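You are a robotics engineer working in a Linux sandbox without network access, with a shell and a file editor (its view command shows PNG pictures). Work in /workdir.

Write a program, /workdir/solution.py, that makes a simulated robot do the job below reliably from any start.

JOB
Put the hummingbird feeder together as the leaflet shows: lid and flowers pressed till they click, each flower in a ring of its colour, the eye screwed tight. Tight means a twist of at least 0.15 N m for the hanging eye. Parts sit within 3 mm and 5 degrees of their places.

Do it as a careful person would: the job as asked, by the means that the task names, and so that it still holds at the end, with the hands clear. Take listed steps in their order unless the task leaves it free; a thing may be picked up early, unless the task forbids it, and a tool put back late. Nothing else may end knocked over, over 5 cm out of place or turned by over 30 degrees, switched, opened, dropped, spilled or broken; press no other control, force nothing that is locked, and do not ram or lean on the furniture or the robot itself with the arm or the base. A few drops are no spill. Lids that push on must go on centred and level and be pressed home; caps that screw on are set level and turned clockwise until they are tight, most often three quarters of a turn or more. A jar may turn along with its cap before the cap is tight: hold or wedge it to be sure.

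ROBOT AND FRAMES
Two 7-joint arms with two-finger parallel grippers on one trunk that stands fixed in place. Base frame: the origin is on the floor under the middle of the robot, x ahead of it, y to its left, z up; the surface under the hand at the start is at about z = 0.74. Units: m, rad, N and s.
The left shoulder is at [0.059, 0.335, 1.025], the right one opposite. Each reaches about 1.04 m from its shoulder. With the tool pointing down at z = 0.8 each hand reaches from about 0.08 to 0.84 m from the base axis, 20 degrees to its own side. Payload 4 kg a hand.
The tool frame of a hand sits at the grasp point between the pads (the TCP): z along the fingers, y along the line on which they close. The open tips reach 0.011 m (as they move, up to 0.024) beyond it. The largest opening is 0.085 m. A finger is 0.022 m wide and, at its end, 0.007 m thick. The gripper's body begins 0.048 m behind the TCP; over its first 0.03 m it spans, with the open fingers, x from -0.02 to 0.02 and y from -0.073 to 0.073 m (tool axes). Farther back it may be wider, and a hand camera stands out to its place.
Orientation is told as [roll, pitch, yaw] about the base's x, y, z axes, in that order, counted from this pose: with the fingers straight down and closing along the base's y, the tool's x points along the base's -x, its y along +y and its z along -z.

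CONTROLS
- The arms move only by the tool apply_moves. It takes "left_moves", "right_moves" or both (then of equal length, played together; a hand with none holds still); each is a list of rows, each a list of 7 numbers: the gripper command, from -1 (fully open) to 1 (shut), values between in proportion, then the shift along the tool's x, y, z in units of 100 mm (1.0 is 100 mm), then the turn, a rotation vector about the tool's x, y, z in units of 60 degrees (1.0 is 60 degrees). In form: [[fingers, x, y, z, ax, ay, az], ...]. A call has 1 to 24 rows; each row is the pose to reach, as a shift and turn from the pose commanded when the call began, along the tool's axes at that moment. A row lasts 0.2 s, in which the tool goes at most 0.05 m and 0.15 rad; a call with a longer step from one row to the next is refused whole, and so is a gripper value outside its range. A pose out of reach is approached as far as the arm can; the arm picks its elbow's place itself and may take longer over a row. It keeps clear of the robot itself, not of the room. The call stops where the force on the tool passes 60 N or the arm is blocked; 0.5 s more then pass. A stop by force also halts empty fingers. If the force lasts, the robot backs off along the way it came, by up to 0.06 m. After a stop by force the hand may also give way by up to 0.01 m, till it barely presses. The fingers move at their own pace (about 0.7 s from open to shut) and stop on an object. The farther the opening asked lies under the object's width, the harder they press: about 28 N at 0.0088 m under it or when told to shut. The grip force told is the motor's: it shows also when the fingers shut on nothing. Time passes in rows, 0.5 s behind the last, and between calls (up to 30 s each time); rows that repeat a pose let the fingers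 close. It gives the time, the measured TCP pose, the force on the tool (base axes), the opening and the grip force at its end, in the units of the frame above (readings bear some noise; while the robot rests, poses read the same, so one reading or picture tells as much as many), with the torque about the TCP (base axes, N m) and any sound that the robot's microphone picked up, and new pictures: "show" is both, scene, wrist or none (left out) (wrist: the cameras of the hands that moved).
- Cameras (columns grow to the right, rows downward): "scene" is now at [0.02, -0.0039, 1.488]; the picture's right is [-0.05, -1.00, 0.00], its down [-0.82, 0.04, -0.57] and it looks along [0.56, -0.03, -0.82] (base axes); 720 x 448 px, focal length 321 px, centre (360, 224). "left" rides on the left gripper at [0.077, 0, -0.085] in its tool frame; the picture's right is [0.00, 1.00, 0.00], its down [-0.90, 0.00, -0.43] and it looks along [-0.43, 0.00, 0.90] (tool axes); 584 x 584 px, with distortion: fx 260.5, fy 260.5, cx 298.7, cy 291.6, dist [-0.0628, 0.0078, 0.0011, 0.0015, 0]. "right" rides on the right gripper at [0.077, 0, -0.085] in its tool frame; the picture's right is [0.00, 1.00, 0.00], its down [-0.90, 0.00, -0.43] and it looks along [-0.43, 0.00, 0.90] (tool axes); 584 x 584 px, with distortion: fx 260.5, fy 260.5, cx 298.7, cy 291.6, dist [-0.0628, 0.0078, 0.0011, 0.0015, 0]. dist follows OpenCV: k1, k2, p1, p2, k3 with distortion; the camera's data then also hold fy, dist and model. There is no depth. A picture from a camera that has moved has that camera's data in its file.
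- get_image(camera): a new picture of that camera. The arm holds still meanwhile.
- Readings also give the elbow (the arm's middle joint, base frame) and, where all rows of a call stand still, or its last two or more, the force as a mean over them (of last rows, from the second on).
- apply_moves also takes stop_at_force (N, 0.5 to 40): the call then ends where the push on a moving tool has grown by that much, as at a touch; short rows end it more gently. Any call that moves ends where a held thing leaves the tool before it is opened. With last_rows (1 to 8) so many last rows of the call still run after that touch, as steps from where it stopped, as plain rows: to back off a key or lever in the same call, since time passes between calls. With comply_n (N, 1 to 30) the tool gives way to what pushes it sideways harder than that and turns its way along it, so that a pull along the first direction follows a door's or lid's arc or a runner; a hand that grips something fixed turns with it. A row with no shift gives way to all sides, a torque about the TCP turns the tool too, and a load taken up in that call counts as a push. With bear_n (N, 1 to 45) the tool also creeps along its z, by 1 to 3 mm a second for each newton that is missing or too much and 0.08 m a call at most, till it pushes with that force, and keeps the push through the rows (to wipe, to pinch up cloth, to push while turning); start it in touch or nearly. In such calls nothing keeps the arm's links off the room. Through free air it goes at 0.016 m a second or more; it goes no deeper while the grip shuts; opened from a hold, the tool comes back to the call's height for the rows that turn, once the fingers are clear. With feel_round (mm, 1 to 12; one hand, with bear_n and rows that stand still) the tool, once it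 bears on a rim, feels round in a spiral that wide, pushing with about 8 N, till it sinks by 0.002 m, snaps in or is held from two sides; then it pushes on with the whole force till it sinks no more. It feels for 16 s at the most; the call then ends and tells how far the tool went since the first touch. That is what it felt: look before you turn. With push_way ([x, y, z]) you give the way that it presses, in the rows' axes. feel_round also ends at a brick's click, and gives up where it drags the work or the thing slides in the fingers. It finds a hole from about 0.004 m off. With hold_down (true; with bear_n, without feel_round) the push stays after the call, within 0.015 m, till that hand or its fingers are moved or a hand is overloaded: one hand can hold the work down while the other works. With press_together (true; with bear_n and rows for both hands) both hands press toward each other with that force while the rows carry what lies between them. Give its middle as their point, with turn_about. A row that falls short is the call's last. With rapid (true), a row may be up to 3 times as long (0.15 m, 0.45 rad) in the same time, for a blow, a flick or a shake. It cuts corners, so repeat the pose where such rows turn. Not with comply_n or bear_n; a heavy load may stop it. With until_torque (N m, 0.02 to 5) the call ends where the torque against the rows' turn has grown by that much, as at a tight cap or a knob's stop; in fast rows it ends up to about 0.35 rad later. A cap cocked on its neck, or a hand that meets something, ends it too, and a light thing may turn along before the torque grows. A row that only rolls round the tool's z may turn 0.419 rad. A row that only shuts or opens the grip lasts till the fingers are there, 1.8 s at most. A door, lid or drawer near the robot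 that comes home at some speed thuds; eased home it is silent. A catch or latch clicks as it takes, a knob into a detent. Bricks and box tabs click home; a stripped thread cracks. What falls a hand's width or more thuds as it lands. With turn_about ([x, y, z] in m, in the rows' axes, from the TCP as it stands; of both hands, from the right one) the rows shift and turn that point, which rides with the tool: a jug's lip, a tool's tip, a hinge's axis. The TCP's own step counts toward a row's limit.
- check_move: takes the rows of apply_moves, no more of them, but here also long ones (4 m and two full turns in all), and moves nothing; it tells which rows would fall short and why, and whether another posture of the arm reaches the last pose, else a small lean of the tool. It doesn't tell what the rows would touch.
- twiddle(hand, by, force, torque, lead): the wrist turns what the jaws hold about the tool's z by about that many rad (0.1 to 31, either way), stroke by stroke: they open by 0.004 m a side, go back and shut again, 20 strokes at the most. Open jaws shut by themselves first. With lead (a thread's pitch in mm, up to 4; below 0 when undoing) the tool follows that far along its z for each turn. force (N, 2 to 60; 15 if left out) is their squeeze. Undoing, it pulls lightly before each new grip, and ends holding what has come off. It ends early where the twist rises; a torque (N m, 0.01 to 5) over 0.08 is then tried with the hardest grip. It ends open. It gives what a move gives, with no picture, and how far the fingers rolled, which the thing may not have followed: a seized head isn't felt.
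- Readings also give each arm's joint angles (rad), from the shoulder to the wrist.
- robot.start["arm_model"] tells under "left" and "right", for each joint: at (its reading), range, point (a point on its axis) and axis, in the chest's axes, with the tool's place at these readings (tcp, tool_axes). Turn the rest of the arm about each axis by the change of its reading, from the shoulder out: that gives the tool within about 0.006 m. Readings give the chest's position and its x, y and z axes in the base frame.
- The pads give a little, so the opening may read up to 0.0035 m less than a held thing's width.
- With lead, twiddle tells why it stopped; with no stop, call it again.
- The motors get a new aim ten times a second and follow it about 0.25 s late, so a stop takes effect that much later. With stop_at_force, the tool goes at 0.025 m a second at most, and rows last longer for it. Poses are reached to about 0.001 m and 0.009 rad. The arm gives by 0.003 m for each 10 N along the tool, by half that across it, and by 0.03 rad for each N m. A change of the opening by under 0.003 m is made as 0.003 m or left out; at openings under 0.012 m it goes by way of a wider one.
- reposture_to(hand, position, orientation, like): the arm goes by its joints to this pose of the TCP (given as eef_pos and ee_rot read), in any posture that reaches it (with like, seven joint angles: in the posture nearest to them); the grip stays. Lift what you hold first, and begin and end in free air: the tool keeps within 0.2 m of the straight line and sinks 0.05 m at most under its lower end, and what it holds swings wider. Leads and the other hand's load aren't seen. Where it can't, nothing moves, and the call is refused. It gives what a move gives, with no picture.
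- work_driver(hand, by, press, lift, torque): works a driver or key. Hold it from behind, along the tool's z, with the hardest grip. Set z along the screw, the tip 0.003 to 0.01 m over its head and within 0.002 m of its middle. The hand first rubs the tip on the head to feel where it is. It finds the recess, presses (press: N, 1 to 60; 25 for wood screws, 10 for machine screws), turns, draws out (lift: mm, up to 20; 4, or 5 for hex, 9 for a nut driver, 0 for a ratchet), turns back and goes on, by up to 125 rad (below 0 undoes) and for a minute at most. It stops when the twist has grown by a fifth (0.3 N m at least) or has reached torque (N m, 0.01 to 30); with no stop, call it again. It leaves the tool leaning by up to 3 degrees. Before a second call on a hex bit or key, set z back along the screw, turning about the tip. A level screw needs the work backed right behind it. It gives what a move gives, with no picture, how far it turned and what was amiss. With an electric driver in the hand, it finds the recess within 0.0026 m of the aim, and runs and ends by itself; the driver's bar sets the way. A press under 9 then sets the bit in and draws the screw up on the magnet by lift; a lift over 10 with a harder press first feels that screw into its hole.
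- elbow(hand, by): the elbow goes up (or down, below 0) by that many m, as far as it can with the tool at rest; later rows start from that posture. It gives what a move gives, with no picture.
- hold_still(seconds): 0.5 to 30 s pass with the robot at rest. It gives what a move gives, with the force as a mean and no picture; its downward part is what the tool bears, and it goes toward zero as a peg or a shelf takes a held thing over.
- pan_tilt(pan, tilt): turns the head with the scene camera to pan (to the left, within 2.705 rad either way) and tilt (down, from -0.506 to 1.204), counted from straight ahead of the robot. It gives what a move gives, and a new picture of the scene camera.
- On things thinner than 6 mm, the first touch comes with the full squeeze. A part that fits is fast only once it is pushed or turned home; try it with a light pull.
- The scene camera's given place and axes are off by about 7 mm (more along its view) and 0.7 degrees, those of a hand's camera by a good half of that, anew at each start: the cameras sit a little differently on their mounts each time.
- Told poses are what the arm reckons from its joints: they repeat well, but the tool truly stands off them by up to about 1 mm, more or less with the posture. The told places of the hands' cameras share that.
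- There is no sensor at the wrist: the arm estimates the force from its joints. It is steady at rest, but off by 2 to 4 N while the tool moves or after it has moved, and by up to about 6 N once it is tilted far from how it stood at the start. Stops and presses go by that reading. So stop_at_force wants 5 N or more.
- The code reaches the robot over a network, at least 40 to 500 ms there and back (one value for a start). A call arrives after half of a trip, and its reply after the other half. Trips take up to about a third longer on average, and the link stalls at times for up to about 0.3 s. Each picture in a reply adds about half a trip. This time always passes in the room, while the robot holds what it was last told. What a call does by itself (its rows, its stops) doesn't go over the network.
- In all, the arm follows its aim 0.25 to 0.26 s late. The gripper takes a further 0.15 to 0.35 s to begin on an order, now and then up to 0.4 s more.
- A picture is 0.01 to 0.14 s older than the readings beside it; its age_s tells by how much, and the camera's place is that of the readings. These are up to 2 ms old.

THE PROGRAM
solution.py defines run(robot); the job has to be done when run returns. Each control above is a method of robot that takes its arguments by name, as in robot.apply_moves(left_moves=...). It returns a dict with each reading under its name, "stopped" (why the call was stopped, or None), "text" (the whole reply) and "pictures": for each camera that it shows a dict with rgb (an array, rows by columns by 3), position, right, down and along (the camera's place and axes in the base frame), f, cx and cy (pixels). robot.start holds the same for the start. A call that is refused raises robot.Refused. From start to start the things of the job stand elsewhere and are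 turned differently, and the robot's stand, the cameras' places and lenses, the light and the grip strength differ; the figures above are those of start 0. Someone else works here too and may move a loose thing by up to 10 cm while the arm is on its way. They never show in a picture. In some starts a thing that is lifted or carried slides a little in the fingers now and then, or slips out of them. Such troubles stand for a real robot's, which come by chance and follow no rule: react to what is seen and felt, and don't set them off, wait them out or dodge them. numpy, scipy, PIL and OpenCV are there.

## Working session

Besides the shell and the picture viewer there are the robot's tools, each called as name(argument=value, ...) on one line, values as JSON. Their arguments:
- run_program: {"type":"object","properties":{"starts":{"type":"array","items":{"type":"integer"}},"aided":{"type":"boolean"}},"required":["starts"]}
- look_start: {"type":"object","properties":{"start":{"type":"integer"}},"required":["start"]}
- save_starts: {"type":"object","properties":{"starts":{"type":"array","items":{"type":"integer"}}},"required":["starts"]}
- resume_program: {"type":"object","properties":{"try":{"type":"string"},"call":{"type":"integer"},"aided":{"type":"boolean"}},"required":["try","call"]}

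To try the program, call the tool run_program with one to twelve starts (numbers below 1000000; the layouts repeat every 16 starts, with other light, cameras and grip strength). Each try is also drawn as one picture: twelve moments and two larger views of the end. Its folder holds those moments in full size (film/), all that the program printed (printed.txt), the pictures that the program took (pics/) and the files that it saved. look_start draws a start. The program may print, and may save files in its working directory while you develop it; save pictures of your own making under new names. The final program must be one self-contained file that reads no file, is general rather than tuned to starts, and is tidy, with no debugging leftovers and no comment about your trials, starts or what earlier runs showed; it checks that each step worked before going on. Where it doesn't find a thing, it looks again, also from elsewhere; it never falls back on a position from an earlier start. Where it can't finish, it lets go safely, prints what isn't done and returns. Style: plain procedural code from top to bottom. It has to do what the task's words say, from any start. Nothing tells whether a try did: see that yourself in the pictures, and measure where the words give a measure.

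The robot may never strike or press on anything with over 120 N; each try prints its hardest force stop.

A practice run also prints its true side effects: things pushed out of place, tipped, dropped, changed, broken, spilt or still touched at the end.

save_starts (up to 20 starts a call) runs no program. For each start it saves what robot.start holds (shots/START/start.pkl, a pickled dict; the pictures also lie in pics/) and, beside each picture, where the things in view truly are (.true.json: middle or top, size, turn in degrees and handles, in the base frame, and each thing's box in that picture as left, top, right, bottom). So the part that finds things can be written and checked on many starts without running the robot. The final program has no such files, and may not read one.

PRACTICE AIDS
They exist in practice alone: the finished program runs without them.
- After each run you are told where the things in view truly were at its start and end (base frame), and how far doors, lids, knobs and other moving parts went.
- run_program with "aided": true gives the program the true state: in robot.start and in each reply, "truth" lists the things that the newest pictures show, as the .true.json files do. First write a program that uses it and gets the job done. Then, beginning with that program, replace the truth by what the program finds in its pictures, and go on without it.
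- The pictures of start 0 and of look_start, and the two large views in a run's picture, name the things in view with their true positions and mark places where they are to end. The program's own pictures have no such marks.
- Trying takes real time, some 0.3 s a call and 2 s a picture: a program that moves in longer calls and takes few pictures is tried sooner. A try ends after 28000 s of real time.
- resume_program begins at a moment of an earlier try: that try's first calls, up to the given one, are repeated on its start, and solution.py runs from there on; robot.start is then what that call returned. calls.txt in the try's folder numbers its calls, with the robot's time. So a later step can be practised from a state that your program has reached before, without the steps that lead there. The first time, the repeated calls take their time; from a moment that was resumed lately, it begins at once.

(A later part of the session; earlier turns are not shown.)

View /workdir/pics/scenes0.png

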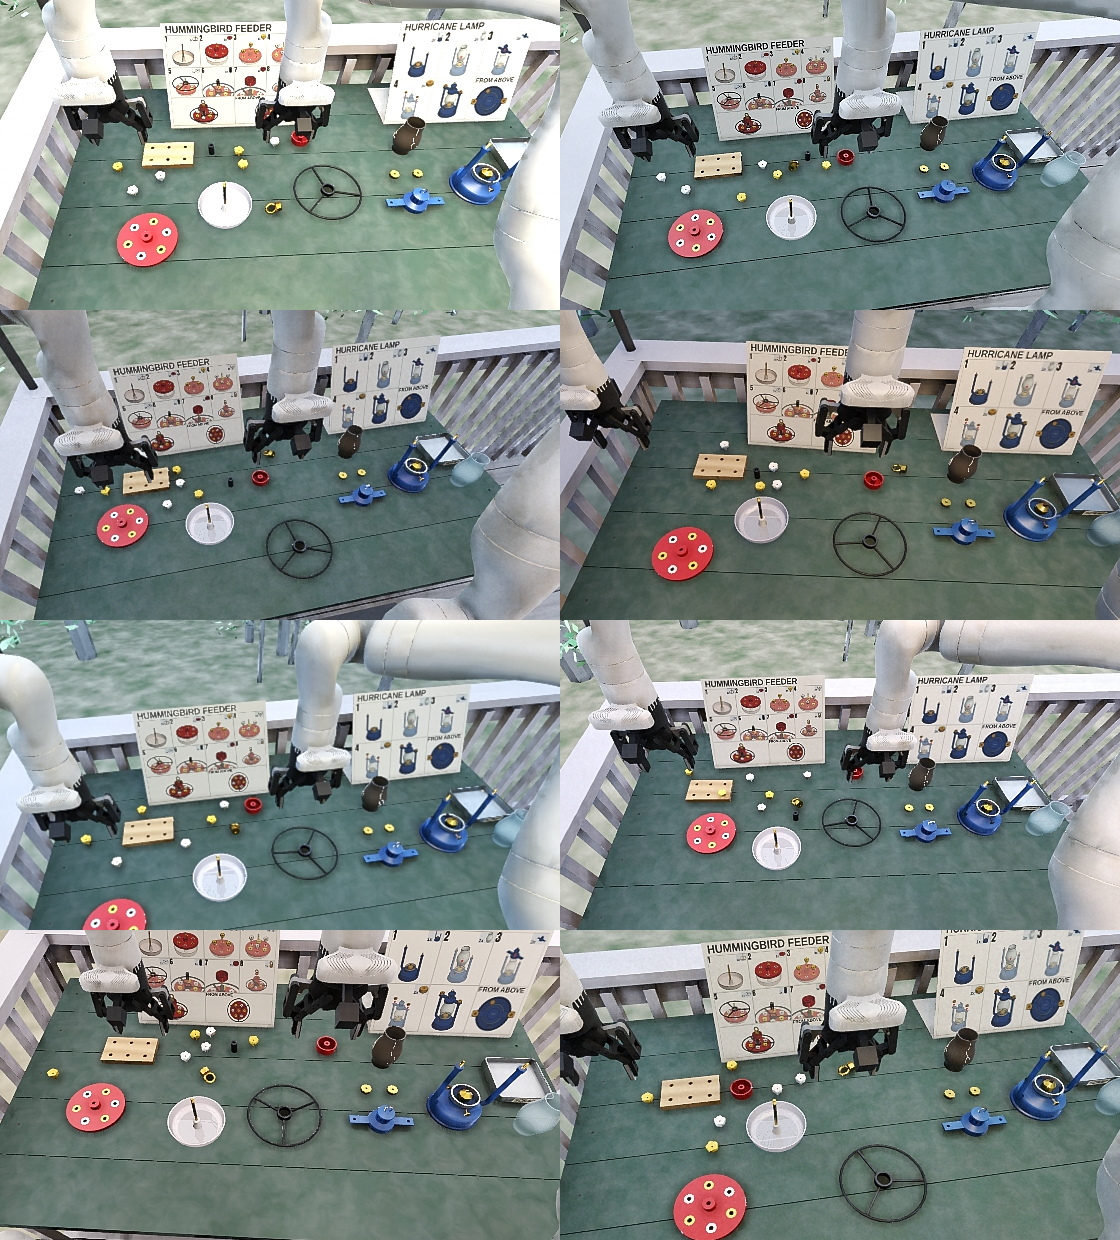

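View /workdir/pics/scenes1.png

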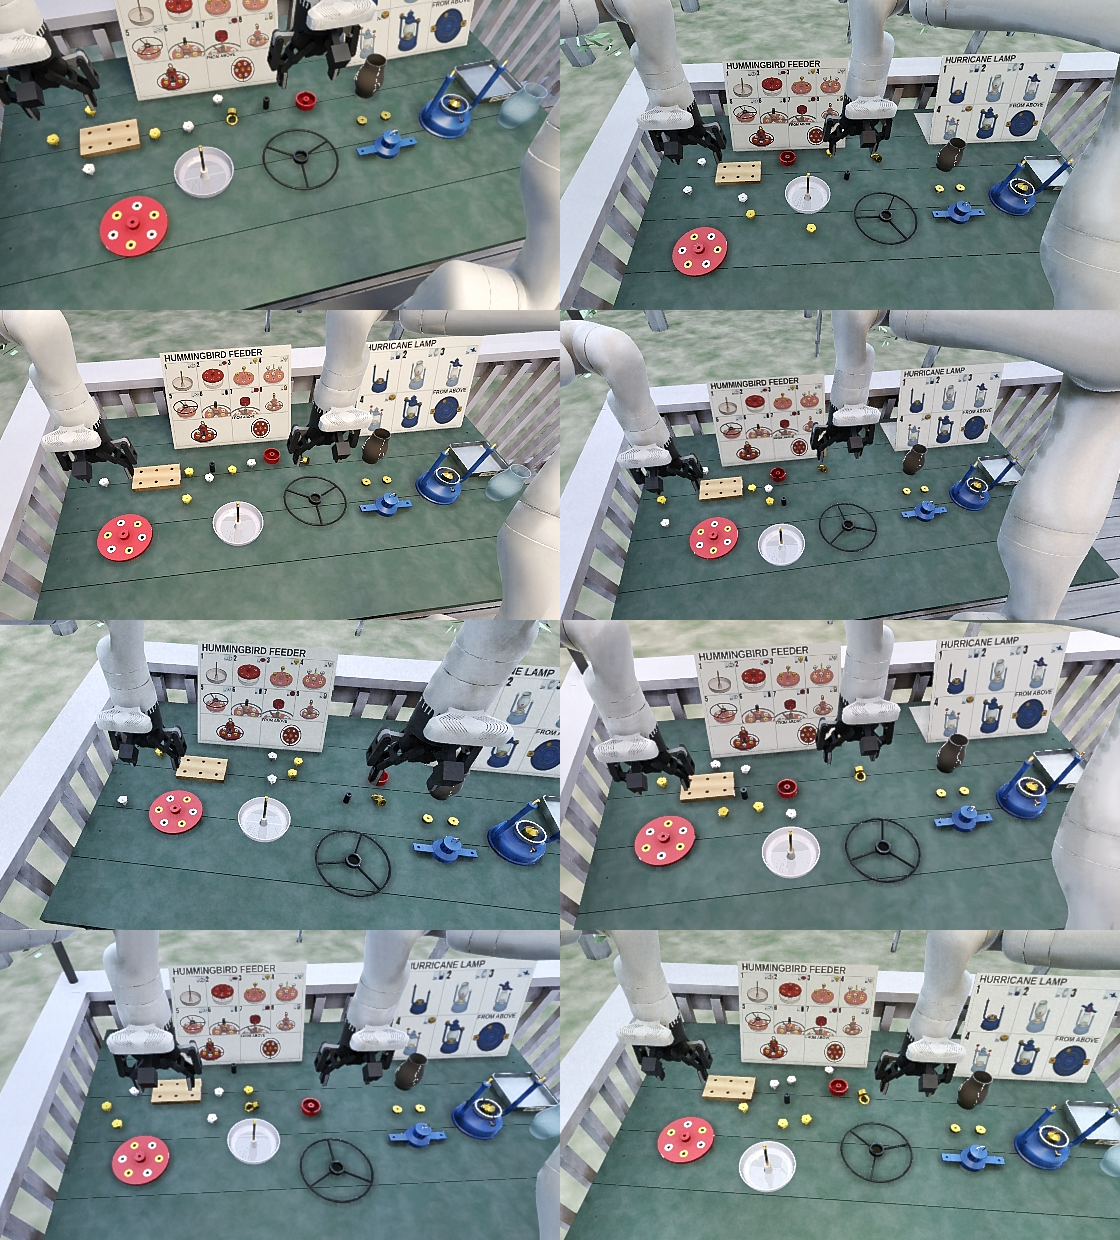

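```bash
cd /workdir; python3 -c "
import json
for s in range(9,16):
    th={}
    for c in ['scene','left','right']:
        for t in json.load(open(f'shots/{s}/pics/000_{c}.true.json'))['things']:
            th[(t['name'],tuple(t['centre']))]=t
    print('---',s)
    for k,t in sorted(th.items()):
        print('  ',t['name'],t['centre'],t['yaw'],t['tilt'])
"
cat > lib.py <<'EOF'
import numpy as np, cv2
from scipy.spatial.transform import Rotation as Rot
DOWN = np.diag([-1.0, 1.0, -1.0])
def rot_of(rpy):
    return Rot.from_euler('xyz', rpy).as_matrix() @ DOWN
class St: pass
S = St()
def init(robot):
    S.robot = robot; S.r = robot.start
    S.grip = {'left': -1.0, 'right': -1.0}
def pose(h):
    return np.array(S.r[h+'_eef_pos']), rot_of(S.r[h+'_ee_rot'])
def goto(h, p, R=None, grip=None, step=0.045, **kw):
    p0, R0 = pose(h)
    if R is None: R = R0
    if grip is not None: S.grip[h] = grip
    d = R0.T @ (np.array(p) - p0); rv = Rot.from_matrix(R0.T @ R).as_rotvec()
    n = max(1, int(np.ceil(max(np.linalg.norm(d)/step, np.linalg.norm(rv)/0.14))))
    m = min(n, 24)
    rows = [[S.grip[h], *(d*(i+1)/n*10), *(rv*(i+1)/n/np.radians(60))] for i in range(m)]
    S.r = S.robot.apply_moves(**{h+'_moves': [[float(x) for x in r] for r in rows]}, **kw)
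    if S.r['stopped']: print('stopped', S.r['stopped'])
    elif n > 24: return goto(h, p, R, grip, step, **kw)
    return S.r
def cam_pose(eye, target, yaw=0.0):
    pass
EOF
cat > solution.py <<'EOF'
import sys; sys.path.insert(0,'/workdir')
exec(open('/workdir/lib.py').read())
def run(robot):
    init(robot)
    print(robot.start.keys())
    print(robot.start.get('truth'))
    goto('left',[0.45,0.42,1.05])
    # camera looking ahead to the leaflet
    for pitch,p in [(-0.7,[0.62,-0.04,0.90]),(-0.8,[0.72,-0.04,0.90]),(-0.8,[0.76,0.06,0.93]),(-0.8,[0.76,-0.04,0.93]),(-0.8,[0.76,-0.14,0.93]),(-0.8,[0.75,-0.14,0.86]),(-0.8,[0.75,-0.04,0.86]),(-0.8,[0.75,0.06,0.86])]:
        p=np.array(p); 
        if pitch==-0.7: p[2]=0.98
        r=goto('right',p,rot_of([0,pitch-0.2,0]),show='wrist')
        print(r['text'])
EOF
```

```text
--- 9
   ant moat [0.766, -0.002, 0.752] 168.0 0
   feeder dish [0.591, -0.061, 0.8] 12.0 0
   flower rack [0.71, 0.17, 0.748] -90.0 0
   hanging eye [0.762, -0.322, 0.749] 106.0 108
   lamp crown [0.5, -0.525, 0.776] -90.0 0
   perch ring [0.505, -0.298, 0.746] -61.0 0
   red feeder lid [0.417, 0.259, 0.752] -92.0 0
   spacer tube [0.671, -0.202, 0.757] -151.0 0
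   thumb nut [0.6, -0.5, 0.747] -90.0 0
   white feeder flower [0.591, 0.147, 0.752] 13.0 0
   white feeder flower [0.631, 0.327, 0.752] 46.0 0
   white feeder flower [0.759, 0.302, 0.752] -84.0 0
   yellow feeder flower [0.465, -0.063, 0.752] -86.0 0
   yellow feeder flower [0.526, 0.118, 0.752] -162.0 0
   yellow feeder flower [0.782, -0.156, 0.752] 6.0 0
--- 10
   ant moat [0.752, -0.22, 0.752] 50.0 0
   feeder dish [0.488, -0.07, 0.8] 111.0 0
   flower rack [0.71, 0.17, 0.748] -90.0 0
   hanging eye [0.726, -0.319, 0.749] 139.0 108
   lamp crown [0.5, -0.525, 0.776] -90.0 0
   perch ring [0.558, -0.321, 0.746] -93.0 0
   red feeder lid [0.495, 0.254, 0.752] -42.0 0
   spacer tube [0.724, -0.014, 0.757] 152.0 0
   thumb nut [0.6, -0.57, 0.747] -90.0 0
   thumb nut [0.6, -0.5, 0.747] -90.0 0
   white feeder flower [0.676, 0.0, 0.752] -2.0 0
   white feeder flower [0.7, 0.334, 0.752] -91.0 0
   white feeder flower [0.723, -0.145, 0.752] -108.0 0
   yellow feeder flower [0.599, 0.074, 0.752] -148.0 0
   yellow feeder flower [0.7, -0.078, 0.752] 164.0 0
   yellow feeder flower [0.71, 0.063, 0.752] 104.0 0
--- 11
   ant moat [0.747, -0.043, 0.752] 101.0 0
   feeder dish [0.438, -0.022, 0.8] -72.0 0
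   flower rack [0.71, 0.17, 0.748] -90.0 0
   hanging eye [0.763, -0.218, 0.749] 105.0 108
   lamp crown [0.5, -0.525, 0.776] -90.0 0
   perch ring [0.489, -0.25, 0.746] 99.0 0
   red feeder lid [0.506, 0.19, 0.752] 179.0 0
   spacer tube [0.613, -0.049, 0.757] 5.0 0
   thumb nut [0.6, -0.5, 0.747] -90.0 0
   white feeder flower [0.575, 0.346, 0.752] -176.0 0
   white feeder flower [0.677, -0.001, 0.752] 152.0 0
   white feeder flower [0.802, 0.231, 0.752] -22.0 0
   yellow feeder flower [0.617, 0.0, 0.752] -55.0 0
   yellow feeder flower [0.678, 0.372, 0.752] 70.0 0
   yellow feeder flower [0.688, 0.058, 0.752] 65.0 0
--- 12
   ant moat [0.74, -0.328, 0.752] 0.0 0
   feeder dish [0.53, 0.009, 0.8] 153.0 0
   flower rack [0.71, 0.22, 0.748] -90.0 0
   hanging eye [0.657, -0.32, 0.749] 107.0 108
   lamp crown [0.5, -0.475, 0.776] -90.0 0
   perch ring [0.44, -0.233, 0.746] -169.0 0
   red feeder lid [0.536, 0.263, 0.752] -147.0 0
   spacer tube [0.642, -0.228, 0.757] -126.0 0
   white feeder flower [0.546, 0.421, 0.752] -9.0 0
   white feeder flower [0.684, -0.002, 0.752] 169.0 0
   white feeder flower [0.782, 0.003, 0.752] -120.0 0
   yellow feeder flower [0.716, -0.064, 0.752] 99.0 0
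   yellow feeder flower [0.757, 0.368, 0.752] -161.0 0
   yellow feeder flower [0.769, -0.08, 0.752] -89.0 0
--- 13
   ant moat [0.669, -0.059, 0.752] 28.0 0
   feeder dish [0.451, -0.046, 0.8] -91.0 0
   flower rack [0.71, 0.17, 0.748] -90.0 0
   hanging eye [0.702, -0.284, 0.749] -90.0 108
   lamp crown [0.5, -0.525, 0.776] -90.0 0
   perch ring [0.444, -0.285, 0.746] 75.0 0
   red feeder lid [0.539, 0.276, 0.752] -5.0 0
   spacer tube [0.663, 0.064, 0.757] 21.0 0
   thumb nut [0.6, -0.5, 0.747] -90.0 0
   white feeder flower [0.572, -0.06, 0.752] -33.0 0
   white feeder flower [0.757, 0.056, 0.752] 85.0 0
   white feeder flower [0.787, 0.147, 0.752] 17.0 0
   yellow feeder flower [0.601, 0.122, 0.752] 151.0 0
   yellow feeder flower [0.608, 0.027, 0.752] -33.0 0
   yellow feeder flower [0.736, 0.3, 0.752] -164.0 0
--- 14
   ant moat [0.62, -0.24, 0.752] -38.0 0
   feeder dish [0.5, -0.058, 0.8] 172.0 0
   flower rack [0.71, 0.17, 0.748] -90.0 0
   hanging eye [0.636, -0.06, 0.749] -178.0 108
   lamp crown [0.5, -0.525, 0.776] -90.0 0
   perch ring [0.413, -0.276, 0.746] 92.0 0
   red feeder lid [0.466, 0.252, 0.752] -92.0 0
   spacer tube [0.796, -0.014, 0.757] -31.0 0
   thumb nut [0.6, -0.57, 0.747] -90.0 0
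   thumb nut [0.6, -0.5, 0.747] -90.0 0
   white feeder flower [0.587, 0.057, 0.752] 56.0 0
   white feeder flower [0.69, 0.036, 0.752] -67.0 0
   white feeder flower [0.708, 0.301, 0.752] -33.0 0
   yellow feeder flower [0.58, 0.332, 0.752] -179.0 0
   yellow feeder flower [0.65, 0.376, 0.752] 89.0 0
   yellow feeder flower [0.692, -0.057, 0.752] 178.0 0
--- 15
   ant moat [0.733, -0.068, 0.752] 84.0 0
   feeder dish [0.431, 0.113, 0.8] -175.0 0
   flower rack [0.71, 0.27, 0.748] -90.0 0
   hanging eye [0.699, -0.146, 0.749] -71.0 108
   lamp crown [0.5, -0.425, 0.776] -90.0 0
   perch ring [0.513, -0.174, 0.746] 138.0 0
   red feeder lid [0.51, 0.353, 0.752] -171.0 0
   spacer tube [0.674, 0.087, 0.757] -165.0 0
   thumb nut [0.6, -0.47, 0.747] -90.0 0
   thumb nut [0.6, -0.4, 0.747] -90.0 0
   white feeder flower [0.728, 0.131, 0.752] 72.0 0
   white feeder flower [0.748, 0.079, 0.752] 63.0 0
   white feeder flower [0.801, -0.037, 0.752] -81.0 0
   yellow feeder flower [0.574, 0.089, 0.752] 62.0 0
   yellow feeder flower [0.595, 0.023, 0.752] -1.0 0
   yellow feeder flower [0.625, 0.21, 0.752] 136.0 0
```

run_program(starts=[0], aided=true)

```text
start 0: the program ran to its end; ended at 19 s after 9 calls; force stops 0; side effects: none; picture: runs/003_start0/film.png
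truly, at the start (base frame, m): feeder dish middle [0.507, 0.003, 0.8], turned -112.0 degrees; perch ring middle [0.556, -0.292, 0.746], turned -13.0 degrees; spacer tube middle [0.72, 0.039, 0.757], turned -150.0 degrees; ant moat middle [0.758, -0.244, 0.752], turned 132.0 degrees; red feeder lid middle [0.423, 0.205, 0.752], turned -12.0 degrees; yellow feeder flower middle [0.707, -0.045, 0.752], turned -5.0 degrees; white feeder flower middle [0.62, 0.186, 0.752], turned -42.0 degrees; yellow feeder flower middle [0.652, -0.054, 0.752], turned 109.0 degrees; white feeder flower middle [0.57, 0.258, 0.752], turned 76.0 degrees; yellow feeder flower middle [0.659, 0.313, 0.752], turned 57.0 degrees; white feeder flower middle [0.742, -0.16, 0.752], turned -108.0 degrees; hanging eye middle [0.501, -0.127, 0.749], turned -176.0 degrees; flower rack middle [0.71, 0.17, 0.748], turned -90.0 degrees; thumb nut middle [0.6, -0.5, 0.747], turned -90.0 degrees; leaflet middle [0.929, -0.04, 0.873], turned -90.0 degrees
truly, at the end (base frame, m): feeder dish middle [0.507, 0.003, 0.8], turned -112.0 degrees; perch ring middle [0.556, -0.292, 0.746], turned -13.0 degrees; spacer tube middle [0.72, 0.039, 0.757], turned -150.0 degrees; ant moat middle [0.758, -0.244, 0.752], turned 132.0 degrees; red feeder lid middle [0.423, 0.205, 0.752], turned -12.0 degrees; yellow feeder flower middle [0.707, -0.045, 0.752], turned -5.0 degrees; white feeder flower middle [0.62, 0.186, 0.752], turned -42.0 degrees; yellow feeder flower middle [0.652, -0.054, 0.752], turned 109.0 degrees; white feeder flower middle [0.57, 0.258, 0.752], turned 76.0 degrees; yellow feeder flower middle [0.659, 0.313, 0.752], turned 57.0 degrees; white feeder flower middle [0.742, -0.16, 0.752],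 turned -108.0 degrees; hanging eye middle [0.501, -0.127, 0.749], turned -176.0 degrees; flower rack middle [0.71, 0.17, 0.748], turned -90.0 degrees; leaflet middle [0.929, -0.04, 0.873], turned -90.0 degrees
0, 0.0, 1.0]]
head pan, tilt: [-0.051, 0.97]
clock: 14.7
left_eef_pos: [0.45, 0.4197, 1.0502]
left_ee_rot: [-0.002, 0.0, -0.002]
left_ft_force: [-2.4, 0.2, 1.6]
left_ft_torque: [-0.12, -0.23, 0.02]
left_gripper_width: 0.0853
left_grasp_force: 0.0
left_joint angles: [-0.916, 0.37, -0.969, 1.56, 0.307, 1.375, 3.06]
left_elbow: [0.1429, 0.4519, 1.4191]
right_eef_pos: [0.7502, -0.1406, 0.8606]
right_ee_rot: [0.002, -1.004, -0.003]
right_ft_force: [0.7, 1.0, -2.5]
right_ft_torque: [-0.01, -0.29, 0.24]
right_gripper_width: 0.0853
right_grasp_force: 0.0
right_joint angles: [0.367, 0.855, -0.073, 1.78, 2.421, 0.597, 0.443]
right_elbow: [0.3581, -0.2211, 1.301]
right joints allow a turn about the tool's z of: [5.236, -3.491]
chest position: [0.0, 0.0001, 1.0249]
chest axes: [[1.0, 0.0, 0.0001], [0.0, 1.0, 0.0], [-0.0001, 0.0, 1.0]]
head pan, tilt: [-0.051, 0.97]
clock: 16.4
left_eef_pos: [0.4499, 0.42, 1.0501]
left_ee_rot: [0.0, 0.002, 0.0]
left_ft_force: [-2.3, 0.1, 1.3]
left_ft_torque: [-0.05, -0.29, 0.01]
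left_gripper_width: 0.0853
left_grasp_force: 0.1
left_joint angles: [-0.916, 0.37, -0.969, 1.56, 0.307, 1.375, 3.06]
left_elbow: [0.1429, 0.4519, 1.4191]
right_eef_pos: [0.7492, -0.0391, 0.8594]
right_ee_rot: [0.004, -0.993, -0.003]
right_ft_force: [-0.4, 0.6, -4.3]
right_ft_torque: [0.04, -0.55, 0.12]
right_gripper_width: 0.0853
right_grasp_force: 0.0
right_joint angles: [0.614, 0.913, 0.035, 1.595, 2.039, 0.531, 0.661]
right_elbow: [0.3351, -0.1419, 1.282]
right joints allow a turn about the tool's z of: [5.061, -3.84]
chest position: [0.0001, 0.0001, 1.0249]
chest axes: [[1.0, 0.0001, 0.0], [-0.0001, 1.0, 0.0], [0.0, 0.0, 1.0]]
head pan, tilt: [-0.051, 0.97]
clock: 18.8
left_eef_pos: [0.4502, 0.4196, 1.0501]
left_ee_rot: [-0.002, 0.002, -0.002]
left_ft_force: [-2.4, -0.2, 1.3]
left_ft_torque: [-0.05, -0.3, 0.04]
left_gripper_width: 0.0853
left_grasp_force: 0.0
left_joint angles: [-0.916, 0.37, -0.969, 1.56, 0.309, 1.375, 3.06]
left_elbow: [0.1429, 0.4519, 1.4191]
right_eef_pos: [0.7513, 0.058, 0.8602]
right_ee_rot: [-0.009, -1.002, 0.01]
right_ft_force: [-0.6, 0.6, -4.0]
right_ft_torque: [0.1, -0.54, 0.15]
right_gripper_width: 0.0853
right_grasp_force: 0.0
right_joint angles: [0.749, 1.011, 0.033, 1.34, 1.653, 0.581, 1.002]
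right_elbow: [0.3251, -0.0909, 1.248]
right joints allow a turn about the tool's z of: [4.189, -1.92]
chest position: [0.0001, 0.0001, 1.0249]
chest axes: [[1.0, 0.0, 0.0], [0.0, 1.0, 0.0], [0.0, 0.0, 1.0]]
head pan, tilt: [-0.051, 0.97]
```

```bash
cd /workdir; ls runs/003_start0 runs/003_start0/pics; cat runs/003_start0/calls.txt | cut -c1-200; head -c 1500 runs/003_start0/printed.txt; python3 -c "
import cv2,numpy as np,glob
f=sorted(glob.glob('runs/003_start0/pics/*right.png'))
ims=[cv2.imread(x)[::-1,::-1] for x in f[-8:]]
cv2.imwrite('pics/a.png',np.vstack([np.hstack(ims[0:2]),np.hstack(ims[2:4])]))
cv2.imwrite('pics/b.png',np.vstack([np.hstack(ims[4:6]),np.hstack(ims[6:8])]))
"
```

```text
runs/003_start0:
calls.txt
film
film.png
pics
printed.txt
solution.py

runs/003_start0/pics:
000_left.json
000_left.png
000_right.json
000_right.png
000_scene.json
000_scene.png
002_right.json
002_right.png
004_right.json
004_right.png
005_right.json
005_right.png
006_right.json
006_right.png
008_right.json
008_right.png
009_right.json
009_right.png
010_right.json
010_right.png
012_right.json
012_right.png
1 2.5 s apply_moves
2 5.0 s apply_moves
3 7.5 s apply_moves
4 9.1 s apply_moves
5 10.9 s apply_moves
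6 13.3 s apply_moves
7 14.7 s apply_moves
8 16.4 s apply_moves
9 18.8 s apply_moves
dict_keys(['stopped', 'text', 'clock', 'left_eef_pos', 'left_ee_rot', 'left_ft_force', 'left_ft_torque', 'left_gripper_width', 'left_grasp_force', 'left_joint angles', 'left_elbow', 'right_eef_pos', 'right_ee_rot', 'right_ft_force', 'right_ft_torque', 'right_gripper_width', 'right_grasp_force', 'right_joint angles', 'right_elbow', 'chest position', 'chest axes', 'head pan, tilt', 'truth', 'pictures', 'arm_model'])
[{'name': 'feeder dish', 'centre': [0.507, 0.003, 0.8], 'size': [0.144, 0.144, 0.12], 'yaw': -112.0, 'tilt': 0, 'foot_top_z': [0.74, 0.86]}, {'name': 'perch ring', 'centre': [0.556, -0.292, 0.746], 'size': [0.197, 0.197, 0.015], 'yaw': -13.0, 'tilt': 0, 'foot_top_z': [0.739, 0.754]}, {'name': 'spacer tube', 'centre': [0.72, 0.039, 0.757], 'size': [0.018, 0.018, 0.035], 'yaw': -150.0, 'tilt': 0, 'foot_top_z': [0.74, 0.775]}, {'name': 'ant moat', 'centre': [0.758, -0.244, 0.752], 'size': [0.056, 0.055, 0.024], 'yaw': 132.0, 'tilt': 0, 'foot_top_z': [0.74, 0.764]}, {'name': 'red feeder lid', 'centre': [0.423, 0.205, 0.752], 'size': [0.152, 0.152, 0.024], 'yaw': -12.0, 'tilt': 0, 'foot_top_z': [0.74, 0.764]}, {'name': 'yellow feeder flower', 'centre': [0.707, -0.045, 0.752], 'size': [0.026, 0.026, 0.025], 'yaw': -5.0, 'tilt': 0, 'foot_top_z': [0.74, 0.765]}, {'name': 'white feeder flower', 'centre': [0.62, 0.186, 0.752], 'size': [0.026, 0.026, 0.025], 'yaw': -42.0, 'tilt': 0, 'foot_top_z': [0.74, 0.765]}, {'name': 'yellow feeder flower', 'centre': [0.652, -0.054, 0.752]
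```

View /workdir/pics/a.png

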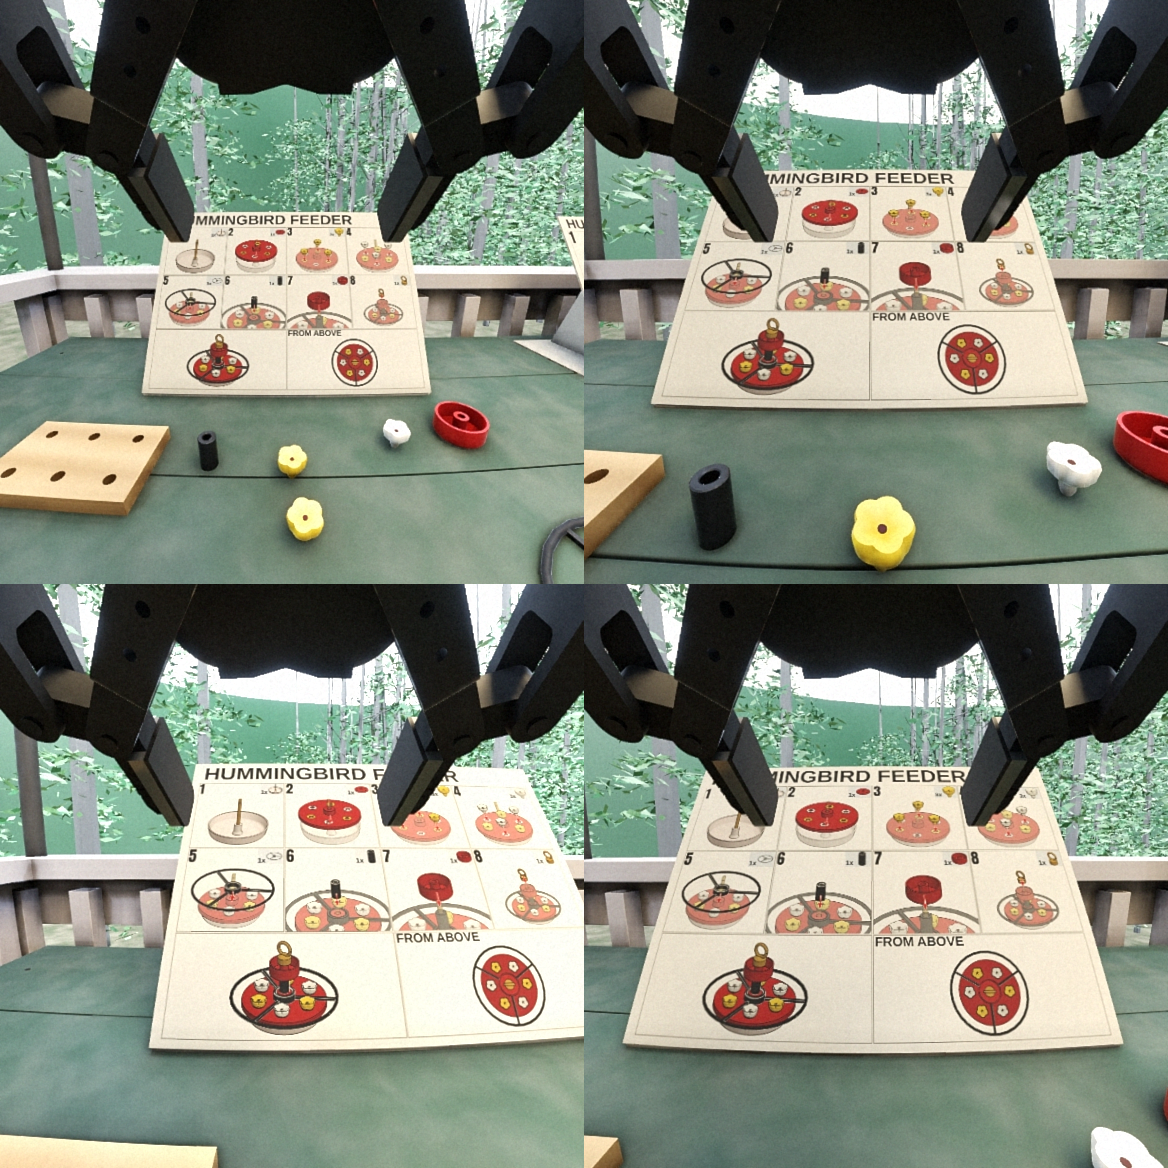

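View /workdir/runs/003_start0/film.png

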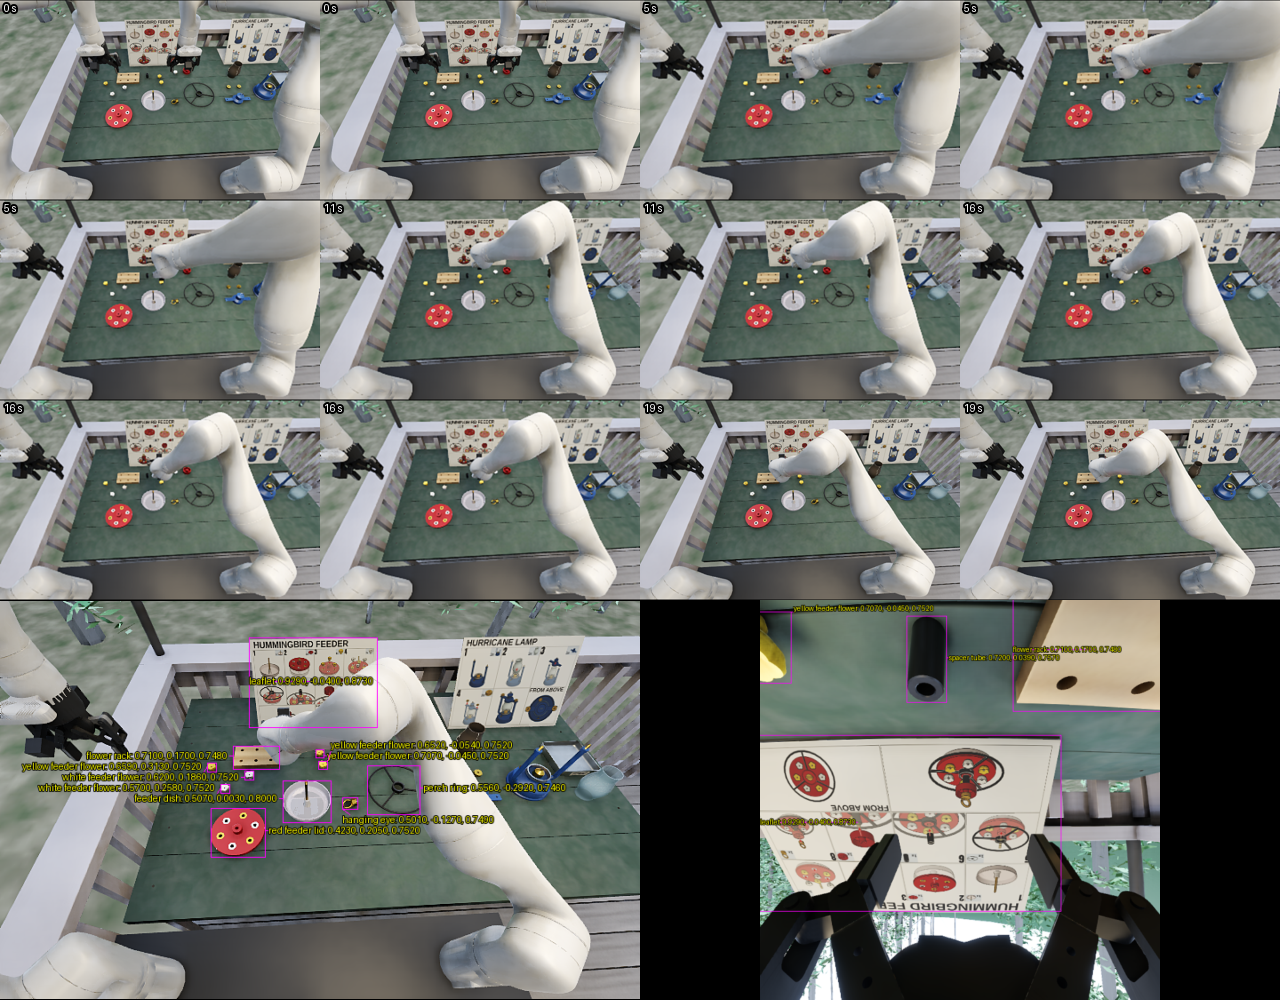

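```bash
cd /workdir; python3 -c "
import cv2,numpy as np,glob
f=sorted(glob.glob('runs/003_start0/pics/*right.png'))
ims=[cv2.imread(x)[::-1,::-1] for x in f[-8:]]
a=cv2.resize(ims[2][170:480,140:584],None,fx=3,fy=3,interpolation=cv2.INTER_CUBIC)
cv2.imwrite('pics/a.png',a)
"
cat > /tmp/t.py <<'EOF'
import json,numpy as np,cv2
def ray(j,uv):
    K=np.array([[j['f'],0,j['cx']],[0,j['fy'],j['cy']],[0,0,1]])
    n=cv2.undistortPoints(np.array([[uv]],float),K,np.array(j['dist']))[0,0]
    d=n[0]*np.array(j['right'])+n[1]*np.array(j['down'])+np.array(j['along']); return np.array(j['position']),d/np.linalg.norm(d)
def tri(rs):
    A=sum(np.eye(3)-np.outer(d,d) for p,d in rs); b=sum((np.eye(3)-np.outer(d,d))@p for p,d in rs); return np.linalg.solve(A,b)
J=[json.load(open(f'runs/003_start0/pics/{n}_right.json')) for n in ['002','004','005','006']]
f=lambda u,v:(583-u,583-v)
print(tri([ray(J[0],f(141,393)),ray(J[2],f(148,1047-584))]))
print(tri([ray(J[0],f(171,213)),ray(J[2],f(198,765-584))]))
print(tri([ray(J[0],f(431,393)),ray(J[1],f(1087-584,403))]))
EOF
python3 /tmp/t.py
```

```text
[0.84509451 0.17700185 0.73507337]
[0.9885804  0.16599185 1.00657298]
[ 0.83780364 -0.25970652  0.74124377]
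```

View /workdir/pics/a.png

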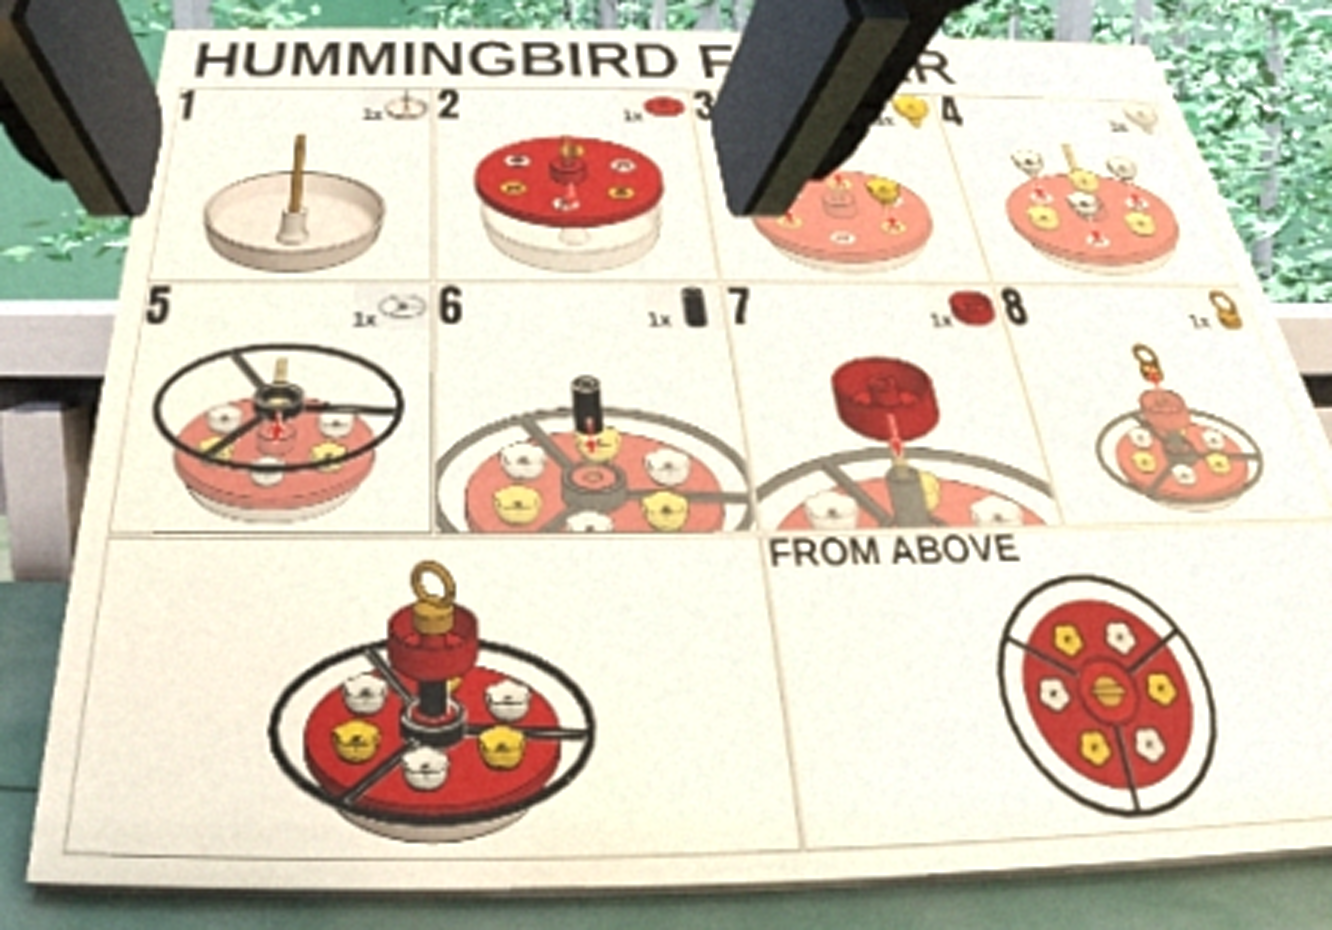

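```bash
cd /workdir; cat > solution.py <<'EOF'
exec(open('/workdir/lib.py').read())
def view(h,target,pitch,yaw,off,name):
    R=rot_of([0,pitch,yaw])
    p=np.array(target)-R@np.array(off)
    p0,_=pose(h)
    goto(h,[p0[0],p0[1],max(p0[2],0.93)])
    goto(h,[p[0],p[1],max(p[2],0.93)],R)
    r=goto(h,p,R)
    r=S.robot.get_image(camera=h)
    print(name,p,r['text'][-200:])
def run(robot):
    init(robot)
    goto('left',[0.45,0.5,1.05])
    eye=[0.501,-0.127,0.749]
    view('right',eye,0,0,[0.03,0,0.03],'eye')
    view('right',eye,-0.5,0,[0.01,0,0.035],'eye')
    view('right',eye,-0.5,1.0,[0.01,0,0.035],'eye')
    view('right',eye,-0.5,-0.5,[0.01,0,0.035],'eye')
    view('right',[0.556,-0.292,0.746],0,0,[0.04,0,0.04],'perch')
    view('right',[0.556,-0.292,0.746],-0.5,0,[0.01,0,0.04],'perch')
    view('right',[0.758,-0.244,0.752],0,0,[0.03,0,0.04],'moat')
    view('right',[0.758,-0.244,0.752],-0.6,0,[0.0,0,0.045],'moat')
    view('right',[0.742,-0.16,0.752],-0.7,0,[0.0,0,0.03],'flower')
    view('right',[0.72,0.039,0.757],-0.6,0,[0.0,0,0.035],'spacer')
    view('right',[0.507,0.003,0.85],0,0,[0.04,0,0.02],'dish')
    view('right',[0.507,0.003,0.85],-0.9,0,[0.0,0,0.02],'dish')
    goto('right',[0.45,-0.1,1.05],DOWN)
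    goto('right',[0.45,-0.4,1.05],DOWN)
    view('left',[0.423,0.205,0.76],0,0,[0.04,0,0.03],'lid')
    view('left',[0.423,0.205,0.76],-0.6,0,[-0.01,0,0.07],'lid')
    view('left',[0.62,0.186,0.76],0,0,[0.0,0,0.025],'flower')
    view('left',[0.659,0.313,0.76],0,0,[0.0,0,0.025],'flower')
EOF
```

```text
(no output)
```

run_program(starts=[0], aided=true)

```text
start 0: the program ran to its end; ended at 116 s after 67 calls; force stops 0; side effects: none; picture: runs/004_start0/film.png
truly, at the start (base frame, m): feeder dish middle [0.507, 0.003, 0.8], turned -112.0 degrees; perch ring middle [0.556, -0.292, 0.746], turned -13.0 degrees; spacer tube middle [0.72, 0.039, 0.757], turned -150.0 degrees; ant moat middle [0.758, -0.244, 0.752], turned 132.0 degrees; red feeder lid middle [0.423, 0.205, 0.752], turned -12.0 degrees; yellow feeder flower middle [0.707, -0.045, 0.752], turned -5.0 degrees; white feeder flower middle [0.62, 0.186, 0.752], turned -42.0 degrees; yellow feeder flower middle [0.652, -0.054, 0.752], turned 109.0 degrees; white feeder flower middle [0.57, 0.258, 0.752], turned 76.0 degrees; yellow feeder flower middle [0.659, 0.313, 0.752], turned 57.0 degrees; white feeder flower middle [0.742, -0.16, 0.752], turned -108.0 degrees; hanging eye middle [0.501, -0.127, 0.749], turned -176.0 degrees; flower rack middle [0.71, 0.17, 0.748], turned -90.0 degrees; thumb nut middle [0.6, -0.5, 0.747], turned -90.0 degrees; leaflet middle [0.929, -0.04, 0.873], turned -90.0 degrees
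truly, at the end (base frame, m): feeder dish middle [0.507, 0.003, 0.8], turned -112.0 degrees; perch ring middle [0.556, -0.292, 0.746], turned -13.0 degrees; spacer tube middle [0.72, 0.039, 0.757], turned -150.0 degrees; ant moat middle [0.758, -0.244, 0.752], turned 132.0 degrees; red feeder lid middle [0.423, 0.205, 0.752], turned -12.0 degrees; yellow feeder flower middle [0.707, -0.045, 0.752], turned -5.0 degrees; white feeder flower middle [0.525, 0.165, 0.753], turned -78.0 degrees; yellow feeder flower middle [0.652, -0.054, 0.752], turned 109.0 degrees; white feeder flower middle [0.57, 0.258, 0.752], turned 76.0 degrees; yellow feeder flower middle [0.659, 0.313, 0.752], turned 57.0 degrees; white feeder flower middle [0.742, -0.16, 0.752], turned -108.0 degrees; hanging eye middle [0.501, -0.127, 0.749], turned -176.0 degrees; flower rack middle [0.71, 0.17, 0.748], turned -90.0 degrees; lamp crown middle [0.5, -0.525, 0.776], turned -90.0 degrees; thumb nut middle [0.6, -0.5, 0.747], turned -90.0 degrees; thumb nut middle [0.6, -0.57, 0.747], turned -90.0 degrees
eye [ 0.531 -0.127  0.779] taken
eye [ 0.49299593 -0.127       0.78450965] taken
eye [ 0.49667538 -0.13373519  0.78450965] taken
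eye [ 0.49397577 -0.12316265  0.78450965] taken
perch [ 0.596 -0.292  0.786] taken
perch [ 0.5455988  -0.292       0.78589756] taken
moat [ 0.788 -0.244  0.792] taken
moat [ 0.73259109 -0.244       0.7891401 ] taken
flower [ 0.72267347 -0.16        0.77494527] taken
spacer [0.70023751 0.039      0.78588675] taken
dish [0.547 0.003 0.87 ] taken
dish [0.49133346 0.003      0.8624322 ] taken
lid [0.463 0.205 0.79 ] taken
lid [0.37522167 0.205      0.81212707] taken
flower [0.62  0.186 0.785] taken
flower [0.659 0.313 0.785] taken
```

```bash
cd /workdir; ls runs/004_start0/pics | grep png; python3 -c "
import cv2,numpy as np,glob
f=sorted(glob.glob('runs/004_start0/pics/*.png'))[3:]
ims=[cv2.imread(x)[::-1,::-1] for x in f]
for k in range(4):
  cv2.imwrite(f'pics/c{k}.png',np.vstack([np.hstack(ims[4*k:4*k+2]),np.hstack(ims[4*k+2:4*k+4])]))
"
```

```text
000_left.png
000_right.png
000_scene.png
006_right.png
011_right.png
016_right.png
021_right.png
026_right.png
031_right.png
036_right.png
041_right.png
046_right.png
051_right.png
056_right.png
061_right.png
069_left.png
074_left.png
079_left.png
084_left.png
```

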